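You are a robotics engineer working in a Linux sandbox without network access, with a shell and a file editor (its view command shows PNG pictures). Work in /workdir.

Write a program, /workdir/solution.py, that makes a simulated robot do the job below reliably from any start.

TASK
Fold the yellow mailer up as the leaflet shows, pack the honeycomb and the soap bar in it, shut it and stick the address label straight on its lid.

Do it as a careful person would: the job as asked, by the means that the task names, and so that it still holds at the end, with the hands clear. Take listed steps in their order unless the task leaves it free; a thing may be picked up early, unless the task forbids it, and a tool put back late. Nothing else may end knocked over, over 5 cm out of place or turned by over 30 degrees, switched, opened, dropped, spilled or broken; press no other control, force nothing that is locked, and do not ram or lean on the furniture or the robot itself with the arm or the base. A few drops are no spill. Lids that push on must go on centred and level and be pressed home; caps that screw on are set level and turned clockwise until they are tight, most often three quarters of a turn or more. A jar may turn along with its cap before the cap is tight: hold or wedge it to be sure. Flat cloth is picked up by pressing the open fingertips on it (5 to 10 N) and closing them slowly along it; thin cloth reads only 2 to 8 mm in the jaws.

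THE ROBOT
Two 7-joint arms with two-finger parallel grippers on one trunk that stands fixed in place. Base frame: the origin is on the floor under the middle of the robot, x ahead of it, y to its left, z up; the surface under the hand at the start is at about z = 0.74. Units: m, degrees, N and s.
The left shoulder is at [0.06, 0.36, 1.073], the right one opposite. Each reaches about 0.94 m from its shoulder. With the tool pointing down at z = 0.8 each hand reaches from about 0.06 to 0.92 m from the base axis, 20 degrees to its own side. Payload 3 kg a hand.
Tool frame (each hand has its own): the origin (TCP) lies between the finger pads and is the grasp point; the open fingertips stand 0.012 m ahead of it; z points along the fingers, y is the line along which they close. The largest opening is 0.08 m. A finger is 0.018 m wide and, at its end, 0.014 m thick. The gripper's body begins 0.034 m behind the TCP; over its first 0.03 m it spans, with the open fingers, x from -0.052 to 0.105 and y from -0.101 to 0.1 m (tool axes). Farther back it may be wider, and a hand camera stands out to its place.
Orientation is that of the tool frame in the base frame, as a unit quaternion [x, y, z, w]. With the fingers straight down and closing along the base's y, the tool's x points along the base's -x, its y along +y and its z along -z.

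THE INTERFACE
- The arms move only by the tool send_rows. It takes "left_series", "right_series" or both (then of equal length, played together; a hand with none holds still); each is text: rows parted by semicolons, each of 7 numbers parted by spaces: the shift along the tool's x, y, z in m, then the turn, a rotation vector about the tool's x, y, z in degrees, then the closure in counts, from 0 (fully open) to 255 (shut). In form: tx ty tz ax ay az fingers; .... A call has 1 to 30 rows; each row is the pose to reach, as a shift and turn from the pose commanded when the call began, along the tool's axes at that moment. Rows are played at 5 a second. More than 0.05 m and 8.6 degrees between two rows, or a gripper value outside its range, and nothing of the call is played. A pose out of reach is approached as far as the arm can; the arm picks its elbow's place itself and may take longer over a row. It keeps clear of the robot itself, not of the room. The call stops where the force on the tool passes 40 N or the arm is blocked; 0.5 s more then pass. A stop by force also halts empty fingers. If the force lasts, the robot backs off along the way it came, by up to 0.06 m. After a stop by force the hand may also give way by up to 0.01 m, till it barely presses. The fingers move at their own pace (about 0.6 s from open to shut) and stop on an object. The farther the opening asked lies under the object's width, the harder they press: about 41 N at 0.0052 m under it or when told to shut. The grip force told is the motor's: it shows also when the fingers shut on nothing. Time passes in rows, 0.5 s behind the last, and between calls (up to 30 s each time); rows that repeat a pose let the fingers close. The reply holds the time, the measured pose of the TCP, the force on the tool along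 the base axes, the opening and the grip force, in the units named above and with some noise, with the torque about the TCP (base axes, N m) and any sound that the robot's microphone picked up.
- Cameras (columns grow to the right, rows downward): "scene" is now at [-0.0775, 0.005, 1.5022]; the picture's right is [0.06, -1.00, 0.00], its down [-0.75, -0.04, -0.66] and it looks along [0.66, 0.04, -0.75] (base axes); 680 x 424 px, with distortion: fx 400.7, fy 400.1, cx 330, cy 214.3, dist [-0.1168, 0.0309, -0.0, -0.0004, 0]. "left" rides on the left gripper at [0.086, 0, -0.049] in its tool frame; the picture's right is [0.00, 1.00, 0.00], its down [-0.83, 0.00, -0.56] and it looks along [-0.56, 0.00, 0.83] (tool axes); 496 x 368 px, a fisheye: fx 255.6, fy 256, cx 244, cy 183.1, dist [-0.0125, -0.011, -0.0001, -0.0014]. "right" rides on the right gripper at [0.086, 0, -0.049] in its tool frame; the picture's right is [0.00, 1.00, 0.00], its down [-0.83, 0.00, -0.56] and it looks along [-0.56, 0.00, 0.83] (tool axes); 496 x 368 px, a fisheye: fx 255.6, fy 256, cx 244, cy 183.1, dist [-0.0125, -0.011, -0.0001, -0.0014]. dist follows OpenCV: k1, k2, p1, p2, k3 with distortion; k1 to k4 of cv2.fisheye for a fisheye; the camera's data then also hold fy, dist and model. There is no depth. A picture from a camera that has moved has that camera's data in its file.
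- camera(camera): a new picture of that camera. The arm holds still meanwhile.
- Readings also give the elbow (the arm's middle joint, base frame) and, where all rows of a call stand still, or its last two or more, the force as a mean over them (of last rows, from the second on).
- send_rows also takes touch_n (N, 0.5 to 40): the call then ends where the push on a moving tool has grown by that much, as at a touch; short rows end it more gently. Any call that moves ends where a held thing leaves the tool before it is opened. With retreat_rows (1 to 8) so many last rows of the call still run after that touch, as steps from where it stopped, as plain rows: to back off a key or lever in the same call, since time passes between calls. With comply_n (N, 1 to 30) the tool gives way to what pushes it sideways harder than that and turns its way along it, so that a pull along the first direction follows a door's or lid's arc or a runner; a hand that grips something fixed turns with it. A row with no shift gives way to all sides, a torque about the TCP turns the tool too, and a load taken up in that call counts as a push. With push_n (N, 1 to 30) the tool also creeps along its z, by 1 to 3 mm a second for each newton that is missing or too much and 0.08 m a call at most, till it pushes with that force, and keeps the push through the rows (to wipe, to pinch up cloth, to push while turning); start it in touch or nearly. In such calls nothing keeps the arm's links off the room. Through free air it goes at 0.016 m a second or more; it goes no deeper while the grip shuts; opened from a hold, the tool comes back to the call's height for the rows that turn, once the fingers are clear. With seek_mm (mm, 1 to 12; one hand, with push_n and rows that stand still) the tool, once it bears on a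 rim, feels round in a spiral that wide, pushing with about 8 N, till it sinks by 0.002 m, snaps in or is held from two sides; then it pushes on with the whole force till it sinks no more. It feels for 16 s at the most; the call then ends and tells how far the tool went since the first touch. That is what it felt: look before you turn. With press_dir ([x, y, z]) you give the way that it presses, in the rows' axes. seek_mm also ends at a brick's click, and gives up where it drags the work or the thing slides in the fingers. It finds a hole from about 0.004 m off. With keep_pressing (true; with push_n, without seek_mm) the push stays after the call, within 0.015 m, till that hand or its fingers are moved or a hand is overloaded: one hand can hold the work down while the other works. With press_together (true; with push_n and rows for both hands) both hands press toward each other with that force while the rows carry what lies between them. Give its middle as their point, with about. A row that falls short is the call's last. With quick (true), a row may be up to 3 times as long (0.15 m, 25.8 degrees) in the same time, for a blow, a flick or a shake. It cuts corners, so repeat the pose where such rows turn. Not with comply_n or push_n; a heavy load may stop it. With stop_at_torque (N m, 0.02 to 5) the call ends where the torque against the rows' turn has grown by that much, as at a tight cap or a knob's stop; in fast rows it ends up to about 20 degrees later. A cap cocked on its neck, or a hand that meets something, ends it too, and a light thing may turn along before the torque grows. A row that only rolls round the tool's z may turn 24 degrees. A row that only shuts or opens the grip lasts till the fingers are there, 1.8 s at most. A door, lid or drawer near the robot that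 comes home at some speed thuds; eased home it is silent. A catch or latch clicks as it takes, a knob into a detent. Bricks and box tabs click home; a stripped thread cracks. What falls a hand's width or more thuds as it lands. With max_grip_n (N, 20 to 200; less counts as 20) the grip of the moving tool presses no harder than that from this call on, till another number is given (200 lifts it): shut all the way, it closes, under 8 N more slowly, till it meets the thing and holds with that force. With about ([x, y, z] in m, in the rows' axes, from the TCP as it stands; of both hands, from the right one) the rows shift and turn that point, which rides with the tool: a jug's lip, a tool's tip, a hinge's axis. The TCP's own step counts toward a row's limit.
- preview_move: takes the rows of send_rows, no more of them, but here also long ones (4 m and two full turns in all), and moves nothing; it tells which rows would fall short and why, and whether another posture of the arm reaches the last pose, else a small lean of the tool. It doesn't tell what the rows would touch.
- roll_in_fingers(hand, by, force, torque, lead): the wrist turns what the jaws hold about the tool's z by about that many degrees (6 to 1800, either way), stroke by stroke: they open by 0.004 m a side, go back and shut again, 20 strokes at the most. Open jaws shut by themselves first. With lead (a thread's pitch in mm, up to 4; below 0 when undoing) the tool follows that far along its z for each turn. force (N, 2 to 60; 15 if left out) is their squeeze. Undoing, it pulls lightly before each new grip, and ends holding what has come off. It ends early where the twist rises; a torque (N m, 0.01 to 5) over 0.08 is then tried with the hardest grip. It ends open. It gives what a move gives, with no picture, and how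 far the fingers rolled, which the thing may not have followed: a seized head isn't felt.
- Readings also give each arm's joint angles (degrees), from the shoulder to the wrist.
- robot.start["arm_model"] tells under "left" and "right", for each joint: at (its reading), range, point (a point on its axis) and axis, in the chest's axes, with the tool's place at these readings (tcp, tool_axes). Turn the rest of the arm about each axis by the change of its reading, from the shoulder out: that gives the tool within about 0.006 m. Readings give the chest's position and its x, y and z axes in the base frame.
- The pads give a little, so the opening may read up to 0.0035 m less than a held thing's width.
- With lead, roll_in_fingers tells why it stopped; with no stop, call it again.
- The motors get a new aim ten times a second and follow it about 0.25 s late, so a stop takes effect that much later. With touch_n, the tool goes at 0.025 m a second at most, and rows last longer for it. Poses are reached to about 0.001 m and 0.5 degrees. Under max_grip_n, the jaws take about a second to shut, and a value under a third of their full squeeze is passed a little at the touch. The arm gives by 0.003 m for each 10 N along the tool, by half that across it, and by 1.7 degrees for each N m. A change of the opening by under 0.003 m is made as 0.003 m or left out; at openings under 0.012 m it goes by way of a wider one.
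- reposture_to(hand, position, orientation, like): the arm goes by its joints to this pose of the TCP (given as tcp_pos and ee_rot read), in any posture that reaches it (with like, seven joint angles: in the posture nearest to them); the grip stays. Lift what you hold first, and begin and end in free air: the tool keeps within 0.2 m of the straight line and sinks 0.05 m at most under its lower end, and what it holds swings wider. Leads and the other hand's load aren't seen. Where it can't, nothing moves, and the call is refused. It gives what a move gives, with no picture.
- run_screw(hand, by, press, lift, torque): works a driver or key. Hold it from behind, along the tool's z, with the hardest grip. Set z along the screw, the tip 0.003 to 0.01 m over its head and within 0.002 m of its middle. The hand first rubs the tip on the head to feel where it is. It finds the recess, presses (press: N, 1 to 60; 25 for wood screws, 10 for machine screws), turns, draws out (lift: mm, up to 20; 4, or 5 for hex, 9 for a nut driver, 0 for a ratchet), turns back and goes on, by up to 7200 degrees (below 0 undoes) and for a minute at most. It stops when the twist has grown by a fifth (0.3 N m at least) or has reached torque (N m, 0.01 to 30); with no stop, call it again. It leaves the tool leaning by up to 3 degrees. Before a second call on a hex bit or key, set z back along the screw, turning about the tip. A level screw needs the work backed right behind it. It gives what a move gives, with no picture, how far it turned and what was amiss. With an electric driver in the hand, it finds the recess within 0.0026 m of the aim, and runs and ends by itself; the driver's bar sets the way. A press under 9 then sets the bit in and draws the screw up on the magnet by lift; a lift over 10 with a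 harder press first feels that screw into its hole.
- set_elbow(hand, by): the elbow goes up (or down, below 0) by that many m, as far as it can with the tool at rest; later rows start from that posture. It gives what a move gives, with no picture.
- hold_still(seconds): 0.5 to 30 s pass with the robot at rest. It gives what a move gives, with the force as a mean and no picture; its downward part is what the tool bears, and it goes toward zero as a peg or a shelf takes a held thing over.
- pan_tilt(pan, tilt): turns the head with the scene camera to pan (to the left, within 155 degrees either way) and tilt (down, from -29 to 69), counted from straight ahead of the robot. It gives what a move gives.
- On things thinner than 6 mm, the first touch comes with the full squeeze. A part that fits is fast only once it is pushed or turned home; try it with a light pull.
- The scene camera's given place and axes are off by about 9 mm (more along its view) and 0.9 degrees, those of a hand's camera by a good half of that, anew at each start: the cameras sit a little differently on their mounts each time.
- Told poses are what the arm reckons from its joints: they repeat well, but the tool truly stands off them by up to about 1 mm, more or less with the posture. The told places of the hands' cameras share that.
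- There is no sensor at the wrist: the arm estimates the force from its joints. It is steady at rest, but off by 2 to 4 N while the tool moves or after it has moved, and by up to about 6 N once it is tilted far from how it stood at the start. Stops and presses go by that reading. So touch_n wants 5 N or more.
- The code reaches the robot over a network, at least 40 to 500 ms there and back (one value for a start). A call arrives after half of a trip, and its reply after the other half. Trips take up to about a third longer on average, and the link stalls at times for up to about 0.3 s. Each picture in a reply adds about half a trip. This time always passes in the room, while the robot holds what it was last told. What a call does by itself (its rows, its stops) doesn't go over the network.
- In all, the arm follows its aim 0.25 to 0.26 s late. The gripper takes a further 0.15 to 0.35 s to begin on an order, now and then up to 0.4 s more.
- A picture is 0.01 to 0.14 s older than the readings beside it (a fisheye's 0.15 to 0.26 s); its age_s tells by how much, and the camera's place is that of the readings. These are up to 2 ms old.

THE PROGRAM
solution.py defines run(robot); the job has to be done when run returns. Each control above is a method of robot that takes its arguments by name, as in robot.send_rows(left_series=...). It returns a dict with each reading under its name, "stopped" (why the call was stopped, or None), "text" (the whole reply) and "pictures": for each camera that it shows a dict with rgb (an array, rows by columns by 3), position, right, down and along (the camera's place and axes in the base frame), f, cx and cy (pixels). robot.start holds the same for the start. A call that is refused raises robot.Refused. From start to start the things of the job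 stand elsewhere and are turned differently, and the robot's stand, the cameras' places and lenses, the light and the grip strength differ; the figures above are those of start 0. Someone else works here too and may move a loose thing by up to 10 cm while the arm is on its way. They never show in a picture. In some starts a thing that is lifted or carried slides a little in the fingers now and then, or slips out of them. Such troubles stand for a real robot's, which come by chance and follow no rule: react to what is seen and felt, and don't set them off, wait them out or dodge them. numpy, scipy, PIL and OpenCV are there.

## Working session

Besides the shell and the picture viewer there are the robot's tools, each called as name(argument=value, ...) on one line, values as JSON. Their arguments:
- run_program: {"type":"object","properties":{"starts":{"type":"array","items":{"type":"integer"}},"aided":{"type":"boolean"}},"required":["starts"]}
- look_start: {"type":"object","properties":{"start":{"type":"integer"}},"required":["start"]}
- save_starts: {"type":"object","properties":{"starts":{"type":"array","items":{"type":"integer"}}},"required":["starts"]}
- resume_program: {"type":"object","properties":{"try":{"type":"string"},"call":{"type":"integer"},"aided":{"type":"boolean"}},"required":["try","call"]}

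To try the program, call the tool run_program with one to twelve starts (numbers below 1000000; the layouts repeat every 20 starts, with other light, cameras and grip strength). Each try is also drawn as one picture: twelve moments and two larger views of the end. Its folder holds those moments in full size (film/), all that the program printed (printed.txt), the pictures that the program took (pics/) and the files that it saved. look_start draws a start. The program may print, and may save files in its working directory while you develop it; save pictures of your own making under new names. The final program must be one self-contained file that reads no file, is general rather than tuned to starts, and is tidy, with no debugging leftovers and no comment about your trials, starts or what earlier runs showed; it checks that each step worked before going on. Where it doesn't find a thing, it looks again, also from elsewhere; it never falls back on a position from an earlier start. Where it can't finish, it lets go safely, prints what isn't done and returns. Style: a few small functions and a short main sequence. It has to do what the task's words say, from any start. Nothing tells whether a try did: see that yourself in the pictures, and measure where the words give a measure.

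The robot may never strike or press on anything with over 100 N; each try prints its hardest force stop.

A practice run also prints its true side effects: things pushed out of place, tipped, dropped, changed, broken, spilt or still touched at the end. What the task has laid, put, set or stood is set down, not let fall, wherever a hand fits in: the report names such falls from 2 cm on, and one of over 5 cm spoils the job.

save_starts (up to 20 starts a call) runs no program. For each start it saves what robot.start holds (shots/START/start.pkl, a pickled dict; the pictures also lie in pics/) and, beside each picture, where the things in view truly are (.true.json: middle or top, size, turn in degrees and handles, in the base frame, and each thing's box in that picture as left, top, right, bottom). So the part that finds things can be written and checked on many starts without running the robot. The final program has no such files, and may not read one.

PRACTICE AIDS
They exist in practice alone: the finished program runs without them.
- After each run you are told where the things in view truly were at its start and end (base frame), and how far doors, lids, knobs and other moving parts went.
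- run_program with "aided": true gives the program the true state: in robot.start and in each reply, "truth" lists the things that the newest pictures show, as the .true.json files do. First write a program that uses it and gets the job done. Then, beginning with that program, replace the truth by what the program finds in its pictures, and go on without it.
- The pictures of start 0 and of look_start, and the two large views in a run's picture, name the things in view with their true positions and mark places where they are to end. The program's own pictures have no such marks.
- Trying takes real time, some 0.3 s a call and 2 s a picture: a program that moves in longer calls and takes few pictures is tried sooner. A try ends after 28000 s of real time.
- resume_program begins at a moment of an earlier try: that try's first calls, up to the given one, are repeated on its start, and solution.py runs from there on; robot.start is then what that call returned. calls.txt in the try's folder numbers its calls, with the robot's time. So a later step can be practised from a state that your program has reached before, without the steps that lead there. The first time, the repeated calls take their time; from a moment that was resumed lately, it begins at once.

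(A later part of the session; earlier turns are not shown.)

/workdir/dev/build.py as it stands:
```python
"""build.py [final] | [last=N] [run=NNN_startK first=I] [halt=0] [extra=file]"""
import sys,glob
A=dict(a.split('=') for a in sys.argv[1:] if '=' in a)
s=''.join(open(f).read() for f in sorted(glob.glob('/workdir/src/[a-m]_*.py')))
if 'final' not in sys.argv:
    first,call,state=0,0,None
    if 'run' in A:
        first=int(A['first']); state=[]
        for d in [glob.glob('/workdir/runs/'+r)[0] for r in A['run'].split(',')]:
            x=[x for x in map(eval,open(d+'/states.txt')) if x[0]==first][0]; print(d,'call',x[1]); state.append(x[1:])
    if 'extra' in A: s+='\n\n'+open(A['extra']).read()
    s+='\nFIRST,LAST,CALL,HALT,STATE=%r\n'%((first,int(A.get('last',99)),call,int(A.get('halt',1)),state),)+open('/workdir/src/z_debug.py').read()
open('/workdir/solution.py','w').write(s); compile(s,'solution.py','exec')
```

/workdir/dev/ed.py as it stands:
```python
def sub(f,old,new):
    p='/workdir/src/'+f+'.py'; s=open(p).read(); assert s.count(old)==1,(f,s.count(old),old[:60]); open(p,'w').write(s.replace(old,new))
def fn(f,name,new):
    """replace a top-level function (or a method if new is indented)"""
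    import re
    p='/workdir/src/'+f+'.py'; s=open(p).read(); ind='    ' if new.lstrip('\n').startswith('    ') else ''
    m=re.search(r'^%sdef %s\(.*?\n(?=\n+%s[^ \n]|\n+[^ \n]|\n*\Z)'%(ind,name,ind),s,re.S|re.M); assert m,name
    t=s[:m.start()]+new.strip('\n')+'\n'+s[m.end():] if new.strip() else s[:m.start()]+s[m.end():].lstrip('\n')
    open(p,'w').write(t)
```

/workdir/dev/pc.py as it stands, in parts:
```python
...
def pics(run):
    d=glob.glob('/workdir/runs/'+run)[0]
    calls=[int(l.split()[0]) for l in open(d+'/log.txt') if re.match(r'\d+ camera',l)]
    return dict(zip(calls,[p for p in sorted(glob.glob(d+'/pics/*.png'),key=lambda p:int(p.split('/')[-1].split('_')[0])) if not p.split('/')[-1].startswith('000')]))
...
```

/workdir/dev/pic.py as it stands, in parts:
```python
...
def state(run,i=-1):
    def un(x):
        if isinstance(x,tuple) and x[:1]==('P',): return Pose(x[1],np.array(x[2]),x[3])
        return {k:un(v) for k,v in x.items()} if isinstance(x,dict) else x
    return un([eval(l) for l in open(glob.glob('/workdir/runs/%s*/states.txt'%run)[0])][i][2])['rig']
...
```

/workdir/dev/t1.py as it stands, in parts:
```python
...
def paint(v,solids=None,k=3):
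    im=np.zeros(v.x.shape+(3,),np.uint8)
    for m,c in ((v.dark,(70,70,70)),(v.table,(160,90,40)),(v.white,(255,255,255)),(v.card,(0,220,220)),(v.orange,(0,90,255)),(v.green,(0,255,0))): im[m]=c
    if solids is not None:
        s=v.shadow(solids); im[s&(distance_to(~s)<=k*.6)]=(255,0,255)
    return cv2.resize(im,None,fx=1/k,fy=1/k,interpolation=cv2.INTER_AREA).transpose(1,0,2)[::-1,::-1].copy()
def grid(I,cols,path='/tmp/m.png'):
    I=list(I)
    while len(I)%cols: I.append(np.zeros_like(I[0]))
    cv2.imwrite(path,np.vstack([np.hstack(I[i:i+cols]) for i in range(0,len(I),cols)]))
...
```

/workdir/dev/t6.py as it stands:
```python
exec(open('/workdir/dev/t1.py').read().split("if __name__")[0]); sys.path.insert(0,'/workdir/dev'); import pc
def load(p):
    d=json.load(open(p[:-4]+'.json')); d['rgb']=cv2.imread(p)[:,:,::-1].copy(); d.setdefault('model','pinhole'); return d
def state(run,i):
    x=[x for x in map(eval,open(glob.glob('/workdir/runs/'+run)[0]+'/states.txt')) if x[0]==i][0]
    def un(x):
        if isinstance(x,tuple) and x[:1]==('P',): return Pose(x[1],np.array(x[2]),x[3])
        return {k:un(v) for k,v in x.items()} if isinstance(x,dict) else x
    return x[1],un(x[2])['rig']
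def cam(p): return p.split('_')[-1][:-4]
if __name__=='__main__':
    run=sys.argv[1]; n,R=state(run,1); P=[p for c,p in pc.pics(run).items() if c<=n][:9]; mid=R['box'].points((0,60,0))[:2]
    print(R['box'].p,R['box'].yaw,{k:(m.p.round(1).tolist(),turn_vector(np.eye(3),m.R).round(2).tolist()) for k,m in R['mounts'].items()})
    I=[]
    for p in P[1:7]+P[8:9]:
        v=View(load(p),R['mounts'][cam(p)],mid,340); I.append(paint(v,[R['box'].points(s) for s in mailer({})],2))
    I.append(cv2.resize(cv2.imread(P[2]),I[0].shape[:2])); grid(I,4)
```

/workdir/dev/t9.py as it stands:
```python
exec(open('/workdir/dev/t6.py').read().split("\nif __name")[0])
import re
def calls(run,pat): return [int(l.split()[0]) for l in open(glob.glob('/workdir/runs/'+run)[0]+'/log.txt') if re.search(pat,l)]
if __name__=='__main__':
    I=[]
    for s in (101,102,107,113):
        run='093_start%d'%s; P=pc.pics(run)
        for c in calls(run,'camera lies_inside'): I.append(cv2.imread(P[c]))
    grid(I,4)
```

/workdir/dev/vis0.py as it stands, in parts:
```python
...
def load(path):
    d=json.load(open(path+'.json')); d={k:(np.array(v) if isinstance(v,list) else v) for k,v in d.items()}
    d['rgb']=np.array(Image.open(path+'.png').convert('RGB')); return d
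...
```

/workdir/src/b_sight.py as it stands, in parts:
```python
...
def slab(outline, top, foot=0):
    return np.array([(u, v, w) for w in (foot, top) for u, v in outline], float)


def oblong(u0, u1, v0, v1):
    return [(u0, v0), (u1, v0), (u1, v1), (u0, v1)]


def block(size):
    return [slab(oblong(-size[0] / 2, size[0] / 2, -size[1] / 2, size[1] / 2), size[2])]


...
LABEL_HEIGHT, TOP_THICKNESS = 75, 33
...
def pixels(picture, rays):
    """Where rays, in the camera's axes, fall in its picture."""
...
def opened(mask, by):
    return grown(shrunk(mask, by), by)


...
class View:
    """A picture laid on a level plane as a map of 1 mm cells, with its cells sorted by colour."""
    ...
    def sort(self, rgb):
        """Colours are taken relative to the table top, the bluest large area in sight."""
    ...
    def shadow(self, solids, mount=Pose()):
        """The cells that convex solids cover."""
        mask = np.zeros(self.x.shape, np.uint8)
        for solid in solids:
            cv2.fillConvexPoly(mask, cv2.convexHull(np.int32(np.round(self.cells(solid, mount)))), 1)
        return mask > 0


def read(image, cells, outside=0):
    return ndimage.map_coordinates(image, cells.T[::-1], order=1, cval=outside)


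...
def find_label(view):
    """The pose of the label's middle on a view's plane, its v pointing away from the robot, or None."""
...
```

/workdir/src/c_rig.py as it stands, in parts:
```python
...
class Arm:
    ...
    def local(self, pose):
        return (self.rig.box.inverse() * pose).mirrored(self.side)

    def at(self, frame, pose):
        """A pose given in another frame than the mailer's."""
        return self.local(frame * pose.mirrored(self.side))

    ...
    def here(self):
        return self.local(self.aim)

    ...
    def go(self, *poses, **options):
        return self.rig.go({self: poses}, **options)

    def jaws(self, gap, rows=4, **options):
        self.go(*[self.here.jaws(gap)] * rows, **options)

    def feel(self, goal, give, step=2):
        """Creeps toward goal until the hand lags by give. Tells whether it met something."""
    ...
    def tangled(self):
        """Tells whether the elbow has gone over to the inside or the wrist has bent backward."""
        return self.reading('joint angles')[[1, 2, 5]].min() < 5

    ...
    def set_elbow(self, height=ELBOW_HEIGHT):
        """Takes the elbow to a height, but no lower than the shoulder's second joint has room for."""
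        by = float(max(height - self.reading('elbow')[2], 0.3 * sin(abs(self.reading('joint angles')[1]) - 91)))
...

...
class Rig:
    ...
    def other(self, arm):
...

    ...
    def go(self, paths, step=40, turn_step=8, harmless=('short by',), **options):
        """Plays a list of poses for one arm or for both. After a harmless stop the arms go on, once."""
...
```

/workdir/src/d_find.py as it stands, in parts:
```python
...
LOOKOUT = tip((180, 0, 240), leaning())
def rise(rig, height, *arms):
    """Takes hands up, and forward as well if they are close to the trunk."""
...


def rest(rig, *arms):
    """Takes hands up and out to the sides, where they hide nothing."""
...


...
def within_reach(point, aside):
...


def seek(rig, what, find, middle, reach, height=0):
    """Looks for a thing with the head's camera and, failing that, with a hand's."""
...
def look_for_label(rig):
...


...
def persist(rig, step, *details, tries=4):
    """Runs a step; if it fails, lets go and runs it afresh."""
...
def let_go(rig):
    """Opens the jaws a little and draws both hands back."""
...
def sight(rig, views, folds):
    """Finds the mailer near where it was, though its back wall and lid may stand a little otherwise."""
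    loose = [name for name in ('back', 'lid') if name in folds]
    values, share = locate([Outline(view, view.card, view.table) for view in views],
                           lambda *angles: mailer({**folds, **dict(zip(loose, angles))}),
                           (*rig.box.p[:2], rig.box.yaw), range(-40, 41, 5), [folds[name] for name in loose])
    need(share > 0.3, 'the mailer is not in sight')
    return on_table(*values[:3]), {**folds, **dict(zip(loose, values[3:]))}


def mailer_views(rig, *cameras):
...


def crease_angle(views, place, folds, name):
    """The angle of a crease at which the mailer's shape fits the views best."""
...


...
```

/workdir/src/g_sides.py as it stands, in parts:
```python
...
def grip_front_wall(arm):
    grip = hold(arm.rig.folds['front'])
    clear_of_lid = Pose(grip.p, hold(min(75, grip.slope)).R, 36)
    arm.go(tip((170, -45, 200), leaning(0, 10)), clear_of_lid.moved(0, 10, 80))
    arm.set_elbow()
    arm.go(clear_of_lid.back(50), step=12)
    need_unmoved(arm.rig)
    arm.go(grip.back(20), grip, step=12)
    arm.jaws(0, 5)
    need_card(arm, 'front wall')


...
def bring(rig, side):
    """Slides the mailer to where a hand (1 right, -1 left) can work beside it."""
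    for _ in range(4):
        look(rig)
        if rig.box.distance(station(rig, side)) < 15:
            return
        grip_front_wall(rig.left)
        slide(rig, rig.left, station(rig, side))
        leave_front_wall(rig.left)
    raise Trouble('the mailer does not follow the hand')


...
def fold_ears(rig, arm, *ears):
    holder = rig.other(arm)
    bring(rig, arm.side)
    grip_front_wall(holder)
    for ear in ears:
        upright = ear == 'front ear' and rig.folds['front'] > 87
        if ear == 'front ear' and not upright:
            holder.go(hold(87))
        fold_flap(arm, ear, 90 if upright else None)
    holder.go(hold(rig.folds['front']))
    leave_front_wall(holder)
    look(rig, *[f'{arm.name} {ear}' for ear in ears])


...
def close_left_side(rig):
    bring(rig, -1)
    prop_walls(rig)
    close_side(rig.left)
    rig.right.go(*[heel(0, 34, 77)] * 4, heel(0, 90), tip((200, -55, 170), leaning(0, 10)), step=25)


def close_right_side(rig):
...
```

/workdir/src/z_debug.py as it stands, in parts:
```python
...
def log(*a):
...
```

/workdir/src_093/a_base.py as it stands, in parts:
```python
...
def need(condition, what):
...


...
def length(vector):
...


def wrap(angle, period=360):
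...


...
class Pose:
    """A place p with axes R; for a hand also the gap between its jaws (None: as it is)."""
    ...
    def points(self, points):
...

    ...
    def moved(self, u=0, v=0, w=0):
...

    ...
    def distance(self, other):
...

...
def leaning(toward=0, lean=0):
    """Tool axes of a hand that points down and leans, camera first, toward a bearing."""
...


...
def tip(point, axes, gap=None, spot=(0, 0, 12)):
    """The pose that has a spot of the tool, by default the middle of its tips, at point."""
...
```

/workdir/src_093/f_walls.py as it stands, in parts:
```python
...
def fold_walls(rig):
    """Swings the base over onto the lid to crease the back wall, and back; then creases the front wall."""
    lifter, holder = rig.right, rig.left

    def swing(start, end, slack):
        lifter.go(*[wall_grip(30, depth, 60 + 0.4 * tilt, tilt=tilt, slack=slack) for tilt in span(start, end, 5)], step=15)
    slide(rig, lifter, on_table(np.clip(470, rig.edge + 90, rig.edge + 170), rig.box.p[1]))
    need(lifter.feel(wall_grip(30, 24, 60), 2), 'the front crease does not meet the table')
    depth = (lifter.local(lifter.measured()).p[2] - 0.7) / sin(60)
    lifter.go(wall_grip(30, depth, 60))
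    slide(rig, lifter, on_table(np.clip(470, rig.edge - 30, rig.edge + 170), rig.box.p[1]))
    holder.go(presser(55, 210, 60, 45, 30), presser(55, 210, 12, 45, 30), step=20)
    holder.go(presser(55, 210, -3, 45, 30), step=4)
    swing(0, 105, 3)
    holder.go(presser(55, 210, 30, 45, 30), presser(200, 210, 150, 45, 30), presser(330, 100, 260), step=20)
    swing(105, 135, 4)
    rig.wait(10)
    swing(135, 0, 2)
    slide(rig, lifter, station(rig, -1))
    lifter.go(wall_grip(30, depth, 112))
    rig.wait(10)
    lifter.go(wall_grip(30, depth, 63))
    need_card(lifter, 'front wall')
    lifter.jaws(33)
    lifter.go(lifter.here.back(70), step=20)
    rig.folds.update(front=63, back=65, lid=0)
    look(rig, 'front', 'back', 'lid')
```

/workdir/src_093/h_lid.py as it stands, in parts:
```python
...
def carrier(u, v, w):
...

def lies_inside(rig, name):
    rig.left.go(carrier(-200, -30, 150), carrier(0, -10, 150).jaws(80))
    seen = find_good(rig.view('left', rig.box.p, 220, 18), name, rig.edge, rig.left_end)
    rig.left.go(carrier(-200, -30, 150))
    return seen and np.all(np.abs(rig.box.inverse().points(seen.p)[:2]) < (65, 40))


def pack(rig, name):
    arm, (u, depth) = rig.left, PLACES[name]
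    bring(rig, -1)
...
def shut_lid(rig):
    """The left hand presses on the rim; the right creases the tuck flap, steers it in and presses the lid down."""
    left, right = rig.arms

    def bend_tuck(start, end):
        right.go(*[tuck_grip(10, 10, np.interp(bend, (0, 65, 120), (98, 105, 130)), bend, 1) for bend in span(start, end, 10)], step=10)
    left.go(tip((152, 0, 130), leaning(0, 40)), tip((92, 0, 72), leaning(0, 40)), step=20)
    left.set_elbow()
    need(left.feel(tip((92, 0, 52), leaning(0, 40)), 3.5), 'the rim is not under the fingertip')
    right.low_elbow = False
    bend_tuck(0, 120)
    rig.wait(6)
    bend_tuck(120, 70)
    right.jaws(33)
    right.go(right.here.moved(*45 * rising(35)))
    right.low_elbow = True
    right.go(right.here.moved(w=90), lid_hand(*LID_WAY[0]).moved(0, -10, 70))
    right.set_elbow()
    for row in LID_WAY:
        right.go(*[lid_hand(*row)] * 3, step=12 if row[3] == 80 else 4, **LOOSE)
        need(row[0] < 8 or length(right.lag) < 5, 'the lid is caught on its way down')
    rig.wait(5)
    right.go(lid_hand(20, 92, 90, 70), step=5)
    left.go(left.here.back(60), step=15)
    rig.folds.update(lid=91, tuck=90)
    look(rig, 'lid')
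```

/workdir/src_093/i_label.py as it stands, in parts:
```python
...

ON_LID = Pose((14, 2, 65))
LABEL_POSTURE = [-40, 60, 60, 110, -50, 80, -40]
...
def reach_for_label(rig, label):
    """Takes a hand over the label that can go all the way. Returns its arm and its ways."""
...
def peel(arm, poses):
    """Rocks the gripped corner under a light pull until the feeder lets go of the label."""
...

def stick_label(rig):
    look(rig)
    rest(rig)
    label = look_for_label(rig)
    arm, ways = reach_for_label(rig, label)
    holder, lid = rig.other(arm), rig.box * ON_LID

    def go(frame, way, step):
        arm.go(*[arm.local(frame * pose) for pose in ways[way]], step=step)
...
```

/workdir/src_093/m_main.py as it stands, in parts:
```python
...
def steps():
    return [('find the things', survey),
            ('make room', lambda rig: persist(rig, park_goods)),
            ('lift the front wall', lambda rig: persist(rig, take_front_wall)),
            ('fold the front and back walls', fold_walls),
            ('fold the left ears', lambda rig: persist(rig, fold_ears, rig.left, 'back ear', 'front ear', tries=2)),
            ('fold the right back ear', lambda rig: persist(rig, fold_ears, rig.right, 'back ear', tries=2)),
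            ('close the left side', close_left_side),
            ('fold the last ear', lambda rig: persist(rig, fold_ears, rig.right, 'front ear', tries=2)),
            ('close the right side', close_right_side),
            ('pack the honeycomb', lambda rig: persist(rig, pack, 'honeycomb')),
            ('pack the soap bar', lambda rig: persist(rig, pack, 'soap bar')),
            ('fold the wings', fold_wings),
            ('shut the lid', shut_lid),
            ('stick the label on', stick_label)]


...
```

View /tmp/m.png

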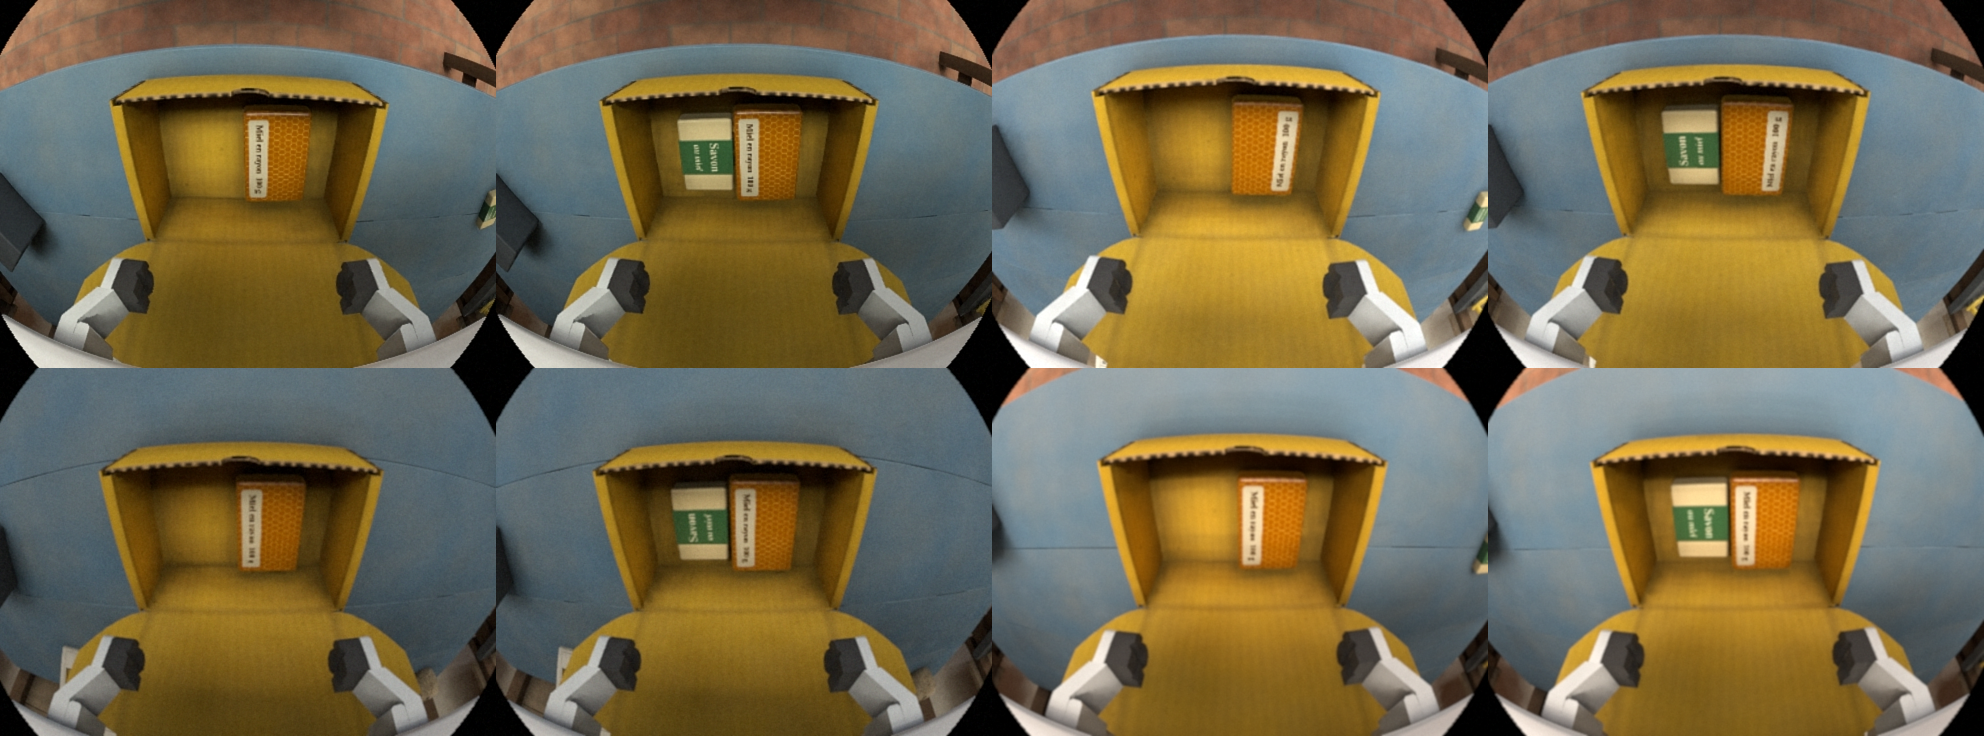

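```bash
cd /workdir && cat > /tmp/a.py <<'E'
exec(open('/workdir/dev/t9.py').read().split("\nif __name")[0])
I=[]
for s in (101,102,107,113):
    run='093_start%d'%s; P=pc.pics(run)
    for k,c in enumerate(calls(run,'camera lies_inside')):
        n,R=state(run,10+k); v=View(load(P[c]),R['mounts']['left'],R['box'].p,220,18)
        fl=v.shadow([R['box'].points(block((160,120,25))[0])]); rt=v.shadow([R['box'].points(slab(oblong(10,80,-60,60),25))])
        print(s,k,(opened(v.orange,2)&fl).sum(),(opened(v.orange,2)&rt).sum(),(opened(v.green,2)&fl).sum(),(opened(v.orange,9)&fl).sum(),(opened(v.orange,9)&rt).sum()); I.append(paint(v,None,1.5))
grid(I,4)
E
python3 /tmp/a.py; python3 -c "
import cv2
im=cv2.imread('/workdir/runs/093_start113/film.png'); print(im.shape); h=im.shape[0]; cv2.imwrite('/tmp/f.png',im[int(h*0.55):])"
```

```text
101 0 2893 42 0 852 0
101 1 3274 0 1428 1434 0
102 0 1325 0 0 0 0
102 1 1612 0 1384 0 0
107 0 3524 0 0 865 0
107 1 3346 0 1411 741 0
113 0 1561 0 0 0 0
113 1 1876 0 1445 0 0
(1000, 1280, 3)
```

View /tmp/f.png

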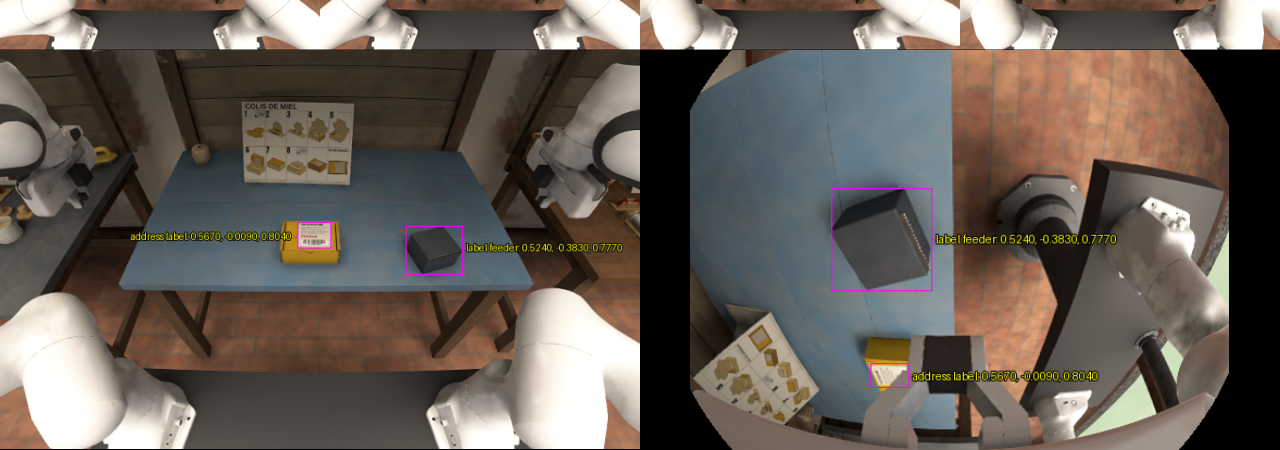

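```bash
cd /workdir && ls pics | head; ls dev; cat > /tmp/a.py <<'E'
exec(open('/workdir/dev/t9.py').read().split("\nif __name")[0])
I=[]
for s in (101,113):
    run='093_start%d'%s; P=list(pc.pics(run).values())
    for p in (P[-8],P[-7],P[-3],P[-2]): I.append(cv2.imread(p)); print(p)
grid(I,4)
E
python3 /tmp/a.py
```

```text
all.png
blobs.pkl
build.py
clear.py
e1.py
e10.py
e11.py
e12.py
e13.py
e14.py
e15.py
e16.py
e17.py
e18.py
e19.py
e2.py
e20.py
e21.py
e22.py
e23.py
e24.py
e25.py
e26.py
e27.py
e28.py
e29.py
e3.py
e30.py
e31.py
e32.py
e33.py
e34.py
e35.py
e36.py
e37.py
e38.py
e39.py
e4.py
e40.py
e5.py
e6.py
e7.py
e8.py
e9.py
ed.py
g1.py
g10.py
g11.py
g12.py
g2.py
g20.py
g21.py
g22.py
g3.py
g4.py
g5.py
g6.py
g7.py
g8.py
g9.py
geo.py
k1.py
k2.py
k3.py
kin.py
lg.sh
lib0.py
lib1.py
lib2.py
lib3.py
lib4.py
mont.py
pc.py
pic.py
s1.py
sq.sh
t1.py
t2.py
t3.py
t4.py
t5.py
t6.py
t7.py
t8.py
t9.py
v1.py
vis0.py
x1.py
x2.py
x3.py
/workdir/runs/093_start101/pics/869_left.png
/workdir/runs/093_start101/pics/871_right.png
/workdir/runs/093_start101/pics/934_left.png
/workdir/runs/093_start101/pics/936_right.png
/workdir/runs/093_start113/pics/962_left.png
/workdir/runs/093_start113/pics/964_right.png
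/workdir/runs/093_start113/pics/1028_left.png
/workdir/runs/093_start113/pics/1030_right.png
```

View /tmp/m.png

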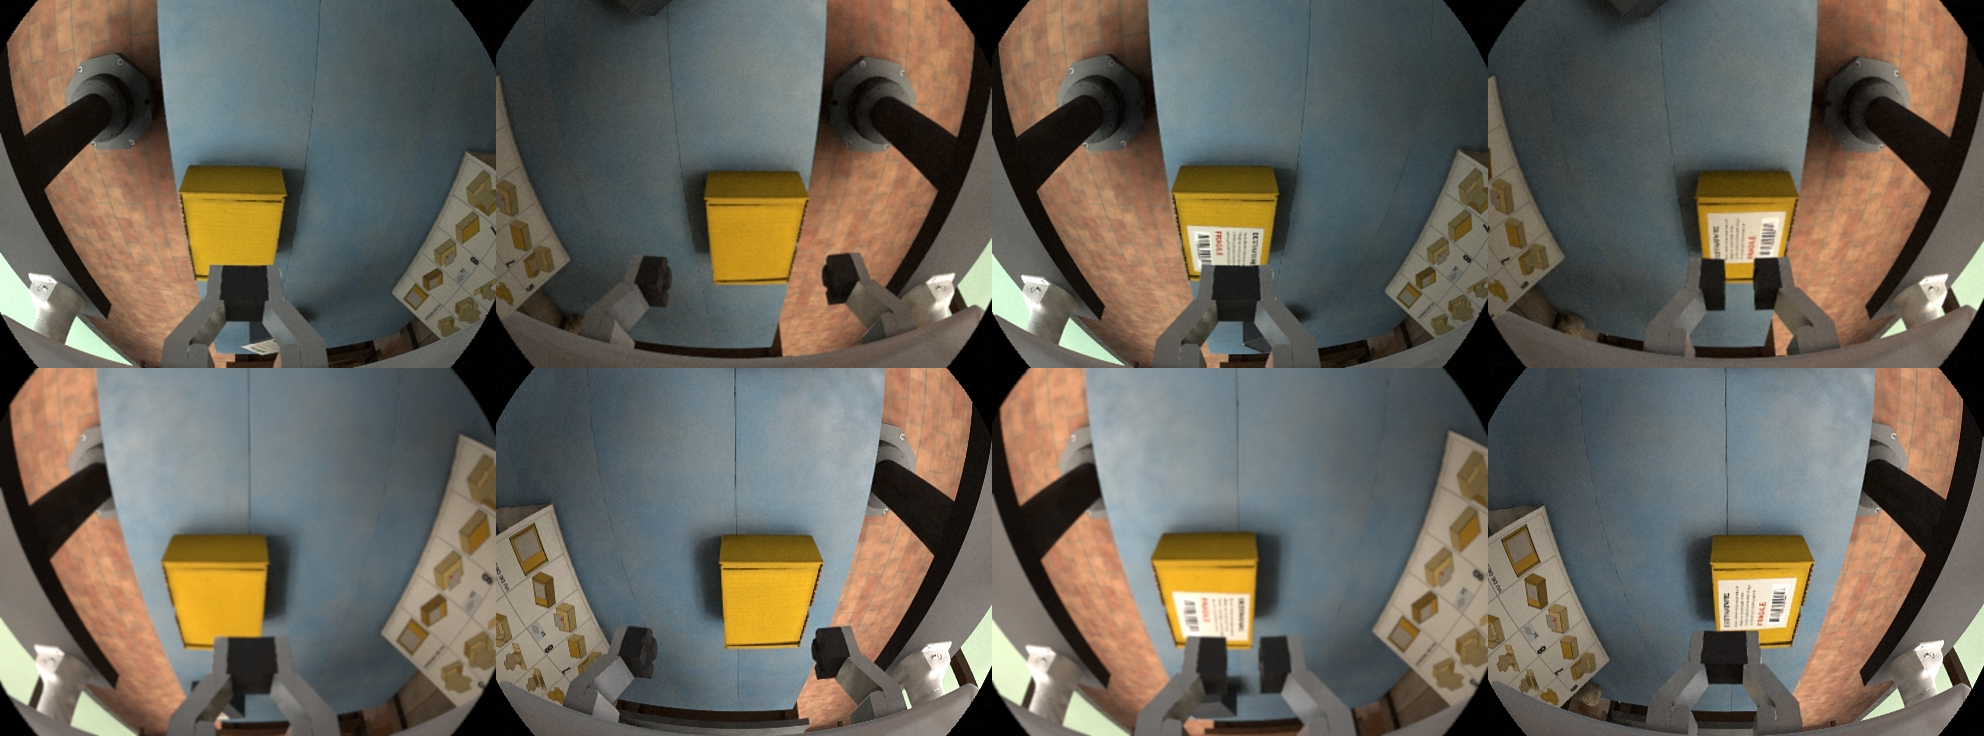

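```bash
cd /workdir && cat > /tmp/a.py <<'E'
exec(open('/workdir/dev/t9.py').read().split("\nif __name")[0])
best=[]
for s in (101,102,107,113):
    run='093_start%d'%s; n,R=state(run,1)
    for c,p in pc.pics(run).items():
        if 'scene' in p: continue
        d=json.load(open(p[:-4]+'.json')); e=np.array(d['position'])*1000
        t=np.array([R['edge']+545,-60,790]); r=t-e; ang=np.degrees(np.arccos(r@d['along']/length(r)))
        if ang<50: best.append((length(r),ang,p,t))
best.sort(key=lambda x:x[0]); I=[]
for L,a,p,t in best[:40:5]:
    d=load(p); A=np.column_stack([d[k] for k in ('right','down','along')]); e=np.array(d['position'])*1000
    y,z=np.meshgrid(np.arange(250,-200,-1.),np.arange(230,-20,-1.)); P=np.dstack([t[0]-15+z*0.25,y,740+z*.97])
    I.append(cv2.remap(d['rgb'][:,:,::-1],*pixels(d,(P-e)@A),cv2.INTER_CUBIC)); print(round(L),round(a),p)
grid(I,4)
E
python3 /tmp/a.py; cat shots/0/pics/*scene*.true.json | python3 -c "
import json,sys
for t in json.load(sys.stdin)['things']:
    if 'label' in t['name'] or t['name'].endswith('lid') or 'inside' in t['name']: print(t)"
```

```text
316 48 /workdir/runs/093_start107/pics/051_right.png
379 46 /workdir/runs/093_start107/pics/536_right.png
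385 22 /workdir/runs/093_start107/pics/024_left.png
419 40 /workdir/runs/093_start107/pics/824_right.png
420 40 /workdir/runs/093_start107/pics/713_right.png
433 35 /workdir/runs/093_start113/pics/021_left.png
486 36 /workdir/runs/093_start107/pics/037_right.png
487 49 /workdir/runs/093_start113/pics/844_right.png
{'name': 'yellow mailer inside', 'top': [0.519, 0.029, 0.743], 'size': [0.132, 0.096], 'yaw': -97.0}
{'name': 'address label', 'centre': [0.5, -0.268, 0.815], 'size': [0.1, 0.1, 0.0], 'yaw': -104.0, 'tilt': 0, 'foot_top_z': [0.814, 0.816], 'box': [450, 200, 499, 244]}
```

View /tmp/m.png

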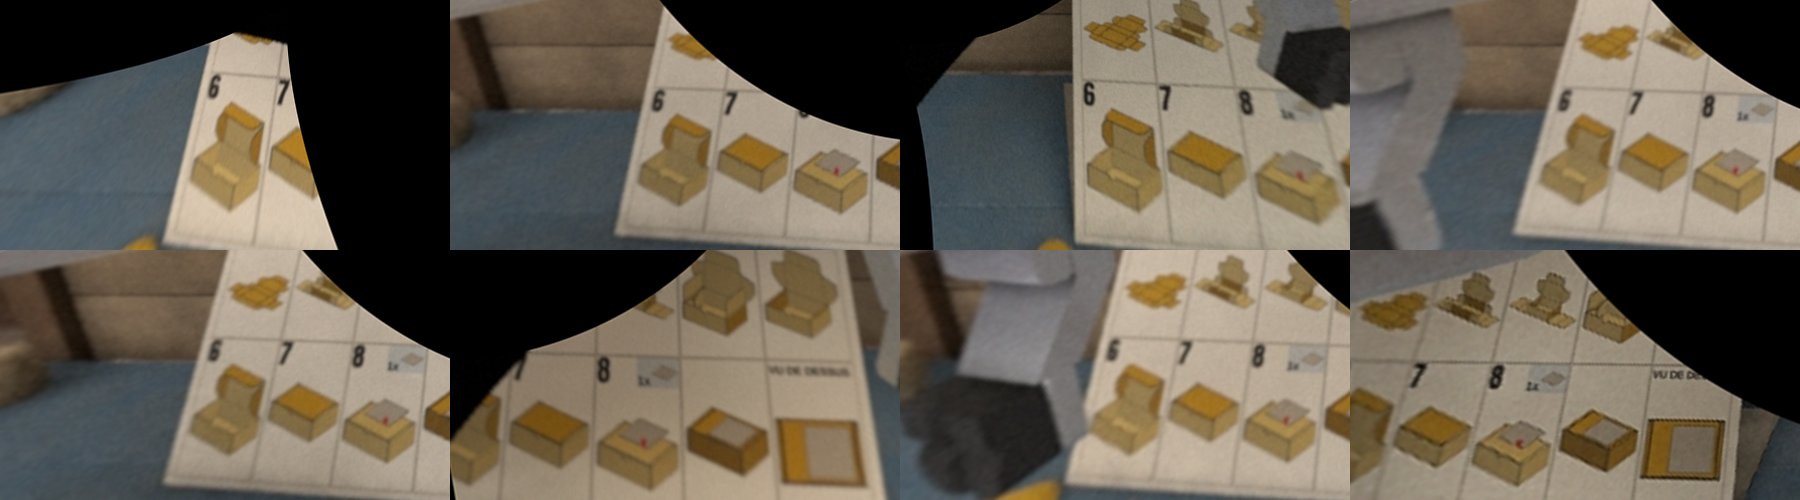

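```bash
cd /workdir && python3 -c "
import cv2,numpy as np
im=cv2.imread('/tmp/m.png')
a=cv2.resize(im[405:500,765:880],None,fx=7,fy=7,interpolation=cv2.INTER_CUBIC); b=cv2.resize(im[400:495,1625:1740],None,fx=7,fy=7,interpolation=cv2.INTER_CUBIC)
cv2.imwrite('/tmp/f.png',np.clip(np.hstack([a,b])*1.5,0,255).astype('uint8'))"; for s in 101 102 107 113; do grep -o 'addre([^)]*)' runs/093_start$s/log.txt | tail -2 | tr '\n' ' '; echo; done
```

```text
addre(15,3,74,-0,2) addre(15,3,64,-0,2) 
addre(14,2,73,-0,2) addre(14,2,64,-0,2) 
addre(16,5,72,-1,2) addre(15,4,64,-1,2) 
addre(13,4,73,1,2) addre(13,4,64,1,2) 
```

View /tmp/f.png

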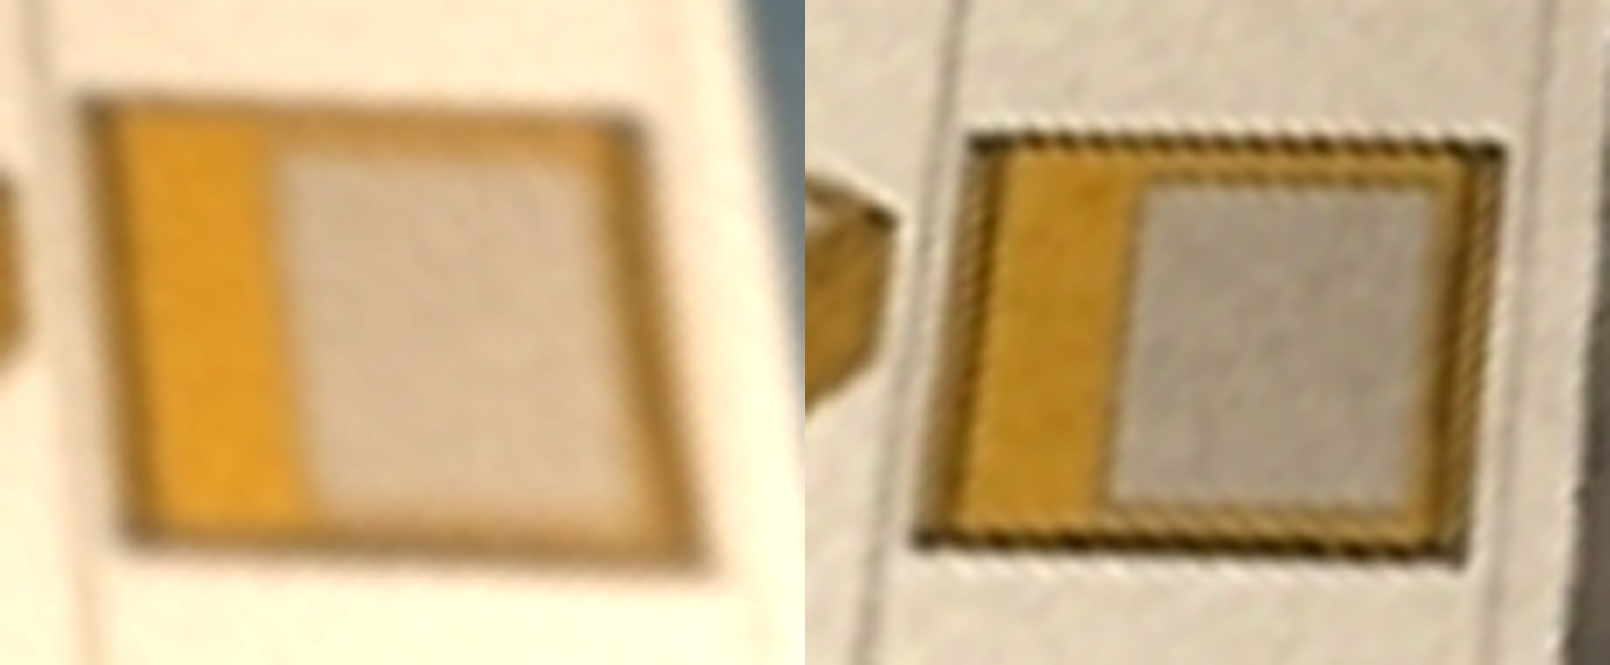

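```bash
cd /workdir && nproc && python3 - <<'E'
exec(open('dev/ed.py').read())
sub('i_label','ON_LID = Pose((14, 2, 65))','ON_LID = Pose((18, 0, 65))  # as the leaflet shows it')
fn('h_lid','lies_inside','''
def lies_inside(rig, name):
    """Looks into the mailer for a good's colour."""
    rig.left.go(carrier(-200, -30, 150), carrier(0, -10, 150).jaws(80))
    view = rig.view('left', rig.box.p, 220, 18)
    rig.left.go(carrier(-200, -30, 150))
    floor = view.shadow([rig.box.points(solid) for solid in block((160, 120, 25))])
    return np.sum(floor & opened(view.green if name == 'soap bar' else view.orange, 2)) > 500
''')
sub('h_lid','''    bring(rig, -1)
    rest(rig)
    good, lean''','''    bring(rig, -1)
    rest(rig, rig.right)
    if lies_inside(rig, name):
        return
    rest(rig, arm)
    good, lean''')
sub('h_lid','''depth))
    lies_inside(rig, name)''','''depth))
    need(lies_inside(rig, name), f'the {name} is not in the mailer')''')
sub('h_lid','''    look(rig, 'lid')
''','''    need_folded(rig, {'lid': 72})
''')
fn('d_find','look','''
def look(rig):
    """Finds the mailer with all three cameras, the hands above its sides. Returns the views and its folds."""
    rise(rig, 240)
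    if any(arm.tangled() for arm in rig.arms):
        let_go(rig)
    rig.go({arm: [arm.at(within_reach(rig.box.points((0, 40, 0)), 250), LOOKOUT)] for arm in rig.arms})
    views = mailer_views(rig, 'scene', 'left', 'right')
    rig.box, folds = sight(rig, views, rig.folds)
    return views, folds


def need_folded(rig, least_angles):
    views, folds = look(rig)
    for name, least in least_angles.items():
        need(crease_angle(views, rig.box, folds, name) >= least, f'the {name} crease does not stay folded')
''')
sub('f_walls',"look(rig, 'front', 'back', 'lid')","need_folded(rig, {'front': 40, 'back': 48})")
sub('g_sides',"    look(rig, *[f'{arm.name} {ear}' for ear in ears])","    need_folded(rig, {f'{arm.name} back ear': 72})")
sub('m_main',"persist(rig, take_front_wall)","persist(rig, take_front_wall, tries=7)")
sub('m_main',"side', close_left_side)","side', lambda rig: persist(rig, close_left_side, tries=2))")
sub('m_main',"side', close_right_side)","side', lambda rig: persist(rig, close_right_side, tries=2))")
sub('m_main',"wings', fold_wings)","wings', lambda rig: persist(rig, fold_wings, tries=2))")
fn('i_label','stick_label','''
def follow(arm, frame, poses, step):
    arm.go(*[arm.local(frame * pose) for pose in poses], step=step)


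def find_label_closely(rig):
    """Returns the arm that is to take the label, its ways and where the label lies."""
    bring(rig, -1)
    rest(rig)
    rough = look_for_label(rig)
    arm, ways = reach_for_label(rig, rough)
    label = find_label(rig.view(arm.name, rough.p, 170, LABEL_HEIGHT))
    need(label and label.distance(rough) < 25, 'the label is not where it was')
    return arm, ways, label


def lay_label(arm, ways, lid):
    """Lays the label on the lid; the other hand pins it down while the jaws slide off it."""
    holder = arm.rig.other(arm)
    follow(arm, lid, ways['bring'], 20)
    follow(arm, lid, ways['lay'], 6)
    holder.go(holder.at(lid, tip((250, 83, 200), leaning(30, 15), 0)))
    holder.set_elbow()
    holder.go(*[holder.at(lid, tip(spot, leaning(60, 35))) for spot in ((155, 83, 80), (5, 33, 60), (5, 33, 12))], step=25)
    holder.feel(holder.here.moved(w=-22), 3.5)
    arm.jaws(12)
    follow(arm, lid, ways['leave'], 3)
    arm.go(arm.here.moved(0, -40, 80))
    rest(arm.rig, arm)


def dab_label(arm, lid):
    """Presses the label on, from its middle outward."""
    for u, v in ((0, 0), (35, 0), (35, -35), (0, -35), (-35, -35), (-35, 0), (-35, 35), (0, 35), (35, 35)):
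        spot = arm.at(lid, tip((u, v, 0), leaning()))
        arm.go(arm.here.moved(w=20), spot.moved(w=20), spot.moved(w=5), step=15)
        arm.go(*[spot.moved(w=-3)] * 2, step=2)


def stick_label(rig):
    arm, ways, label = persist(rig, find_label_closely)
    follow(arm, label, ways['under'], 20)
    follow(arm, label, ways['take'], 6)
    arm.jaws(0, 5)
    peel(arm, [label * pose for pose in ways['peel']])
    follow(arm, label, ways['lift'], 15)
    rig.box = glance(rig)
    lay_label(arm, ways, rig.box * ON_LID)
    dab_label(rig.other(arm), rig.box * ON_LID)
    need_folded(rig, {'lid': 72})
    rest(rig)
    lid = rig.box * ON_LID
    label = seek(rig, 'label', find_label, lid.p, 170, ON_LID.p[2])
    need(length(label.p - lid.p) < 12 and abs(wrap(label.yaw - lid.yaw, 90)) < 6, 'the label is not straight on the lid')
''')
sub('i_label','''    bring(rig, -1)
    rest(rig)
    rough''','''    look(rig)
    rest(rig)
    rough''')
fn('d_find','need_unmoved','''
def glance(rig):
    """Where the head's camera sees the mailer, if that is clearly not where it was."""
    seen, _ = sight(rig, mailer_views(rig, 'scene'), rig.folds)
    return seen if seen.distance(rig.box) > 10 else rig.box


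def need_unmoved(rig):
    need(glance(rig) is rig.box, 'the mailer has been moved')
''')
E
python3 dev/build.py halt=0; grep -h 'sight 1' runs/093_start{101,102,107,113}/log.txt | awk '{print $5,$6,$NF}' | tr '\n' ';'
```

```text
2
-1.1,-1.2 -0.4 0.54;-3.0,0.4 -0.4 0.54;-2.2,-1.5 -0.5 0.53;-1.0,2.8 -0.2 0.64;-2.3,-1.9 -0.1 0.75;-2.9,2.7 -0.0 0.39;-3.7,2.4 -0.8 0.79;-3.1,-1.5 0.4 0.80;-3.9,-1.1 0.7 0.83;-3.7,-1.1 0.8 0.82;-3.0,-0.9 0.4 0.80;-2.9,-0.7 0.3 0.83;-3.6,-0.9 0.5 0.85;-3.0,-0.4 -0.1 0.85;-3.1,-0.7 0.3 0.86;-3.6,0.8 0.1 0.91;-2.7,0.6 0.0 0.89;-2.8,1.7 0.1 0.86;-3.0,1.8 -0.1 0.86;-1.1,-0.9 -0.8 0.50;0.1,0.8 0.0 0.54;-0.9,-0.3 -0.7 0.65;-1.2,-0.0 -0.2 0.76;-2.7,1.0 -0.8 0.39;-2.4,1.5 -1.0 0.79;-2.6,-0.8 0.6 0.81;-1.8,-0.7 -0.1 0.84;-1.7,-0.8 -0.1 0.84;-2.3,-0.4 0.5 0.81;-2.2,1.0 0.1 0.84;-1.3,0.9 0.2 0.88;-1.2,1.0 0.3 0.88;-1.4,1.2 0.4 0.87;-1.6,1.2 -0.4 0.91;-1.8,1.3 0.0 0.89;-1.8,1.4 0.0 0.87;-1.8,0.8 -0.9 0.87;-0.8,-0.3 0.4 0.70;-0.8,0.0 0.1 0.78;-1.6,-0.6 0.4 0.40;-1.5,1.0 -0.1 0.79;-1.4,-1.0 0.4 0.81;-1.6,-1.7 0.4 0.83;-1.6,-1.0 0.5 0.82;-1.6,-0.8 0.5 0.80;-0.8,-0.1 0.3 0.84;-0.8,-0.7 0.1 0.87;-1.1,-0.6 -0.1 0.87;-1.2,-0.7 -0.3 0.87;-0.8,-0.1 0.0 0.90;-0.9,-0.4 -0.2 0.88;-0.8,0.1 -0.2 0.86;-0.8,0.0 -0.1 0.85;-0.2,0.0 -0.3 0.56;0.7,0.3 0.1 0.68;0.8,-0.9 0.1 0.49;0.3,-0.3 -0.0 0.75;1.0,-0.2 0.0 0.78;-0.5,0.5 -0.3 0.39;1.4,0.7 -0.2 0.79;1.0,-0.3 -0.1 0.81;1.3,-1.7 0.3 0.83;0.6,-1.0 0.2 0.83;1.1,-0.7 0.2 0.80;1.2,0.6 0.4 0.85;1.3,-0.5 0.1 0.87;0.9,-0.6 -0.2 0.87;1.6,-0.3 -0.4 0.86;1.2,-0.5 0.2 0.91;1.1,0.0 0.0 0.88;1.0,-0.0 0.0 0.86;1.2,-0.0 -0.0 0.86;
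```

```bash
cd /workdir && sed -i 's/need(share > 0.3,/need(share > 0.25,/' src/d_find.py && python3 dev/build.py halt=0 && cat > dev/st.sh <<'E'
#!/bin/bash
# status of all starts of a batch
for d in /workdir/runs/$1_start*; do echo "== $(basename $d) $(grep STEP $d/log.txt | tail -1) $(grep -o 'addre([^)]*)' $d/log.txt | tail -1) $(grep -o ' lid=[-0-9]*' $d/log.txt | tail -1)"
awk '{ if ($1 ~ /^[0-9]+$/) n=$1; if ($1=="STEP") s=$2; if ($1=="TROUBLE") print "  s" s, n, substr($0,9,170) }' $d/log.txt; done
E
chmod +x dev/st.sh
```

```text
(no output)
```

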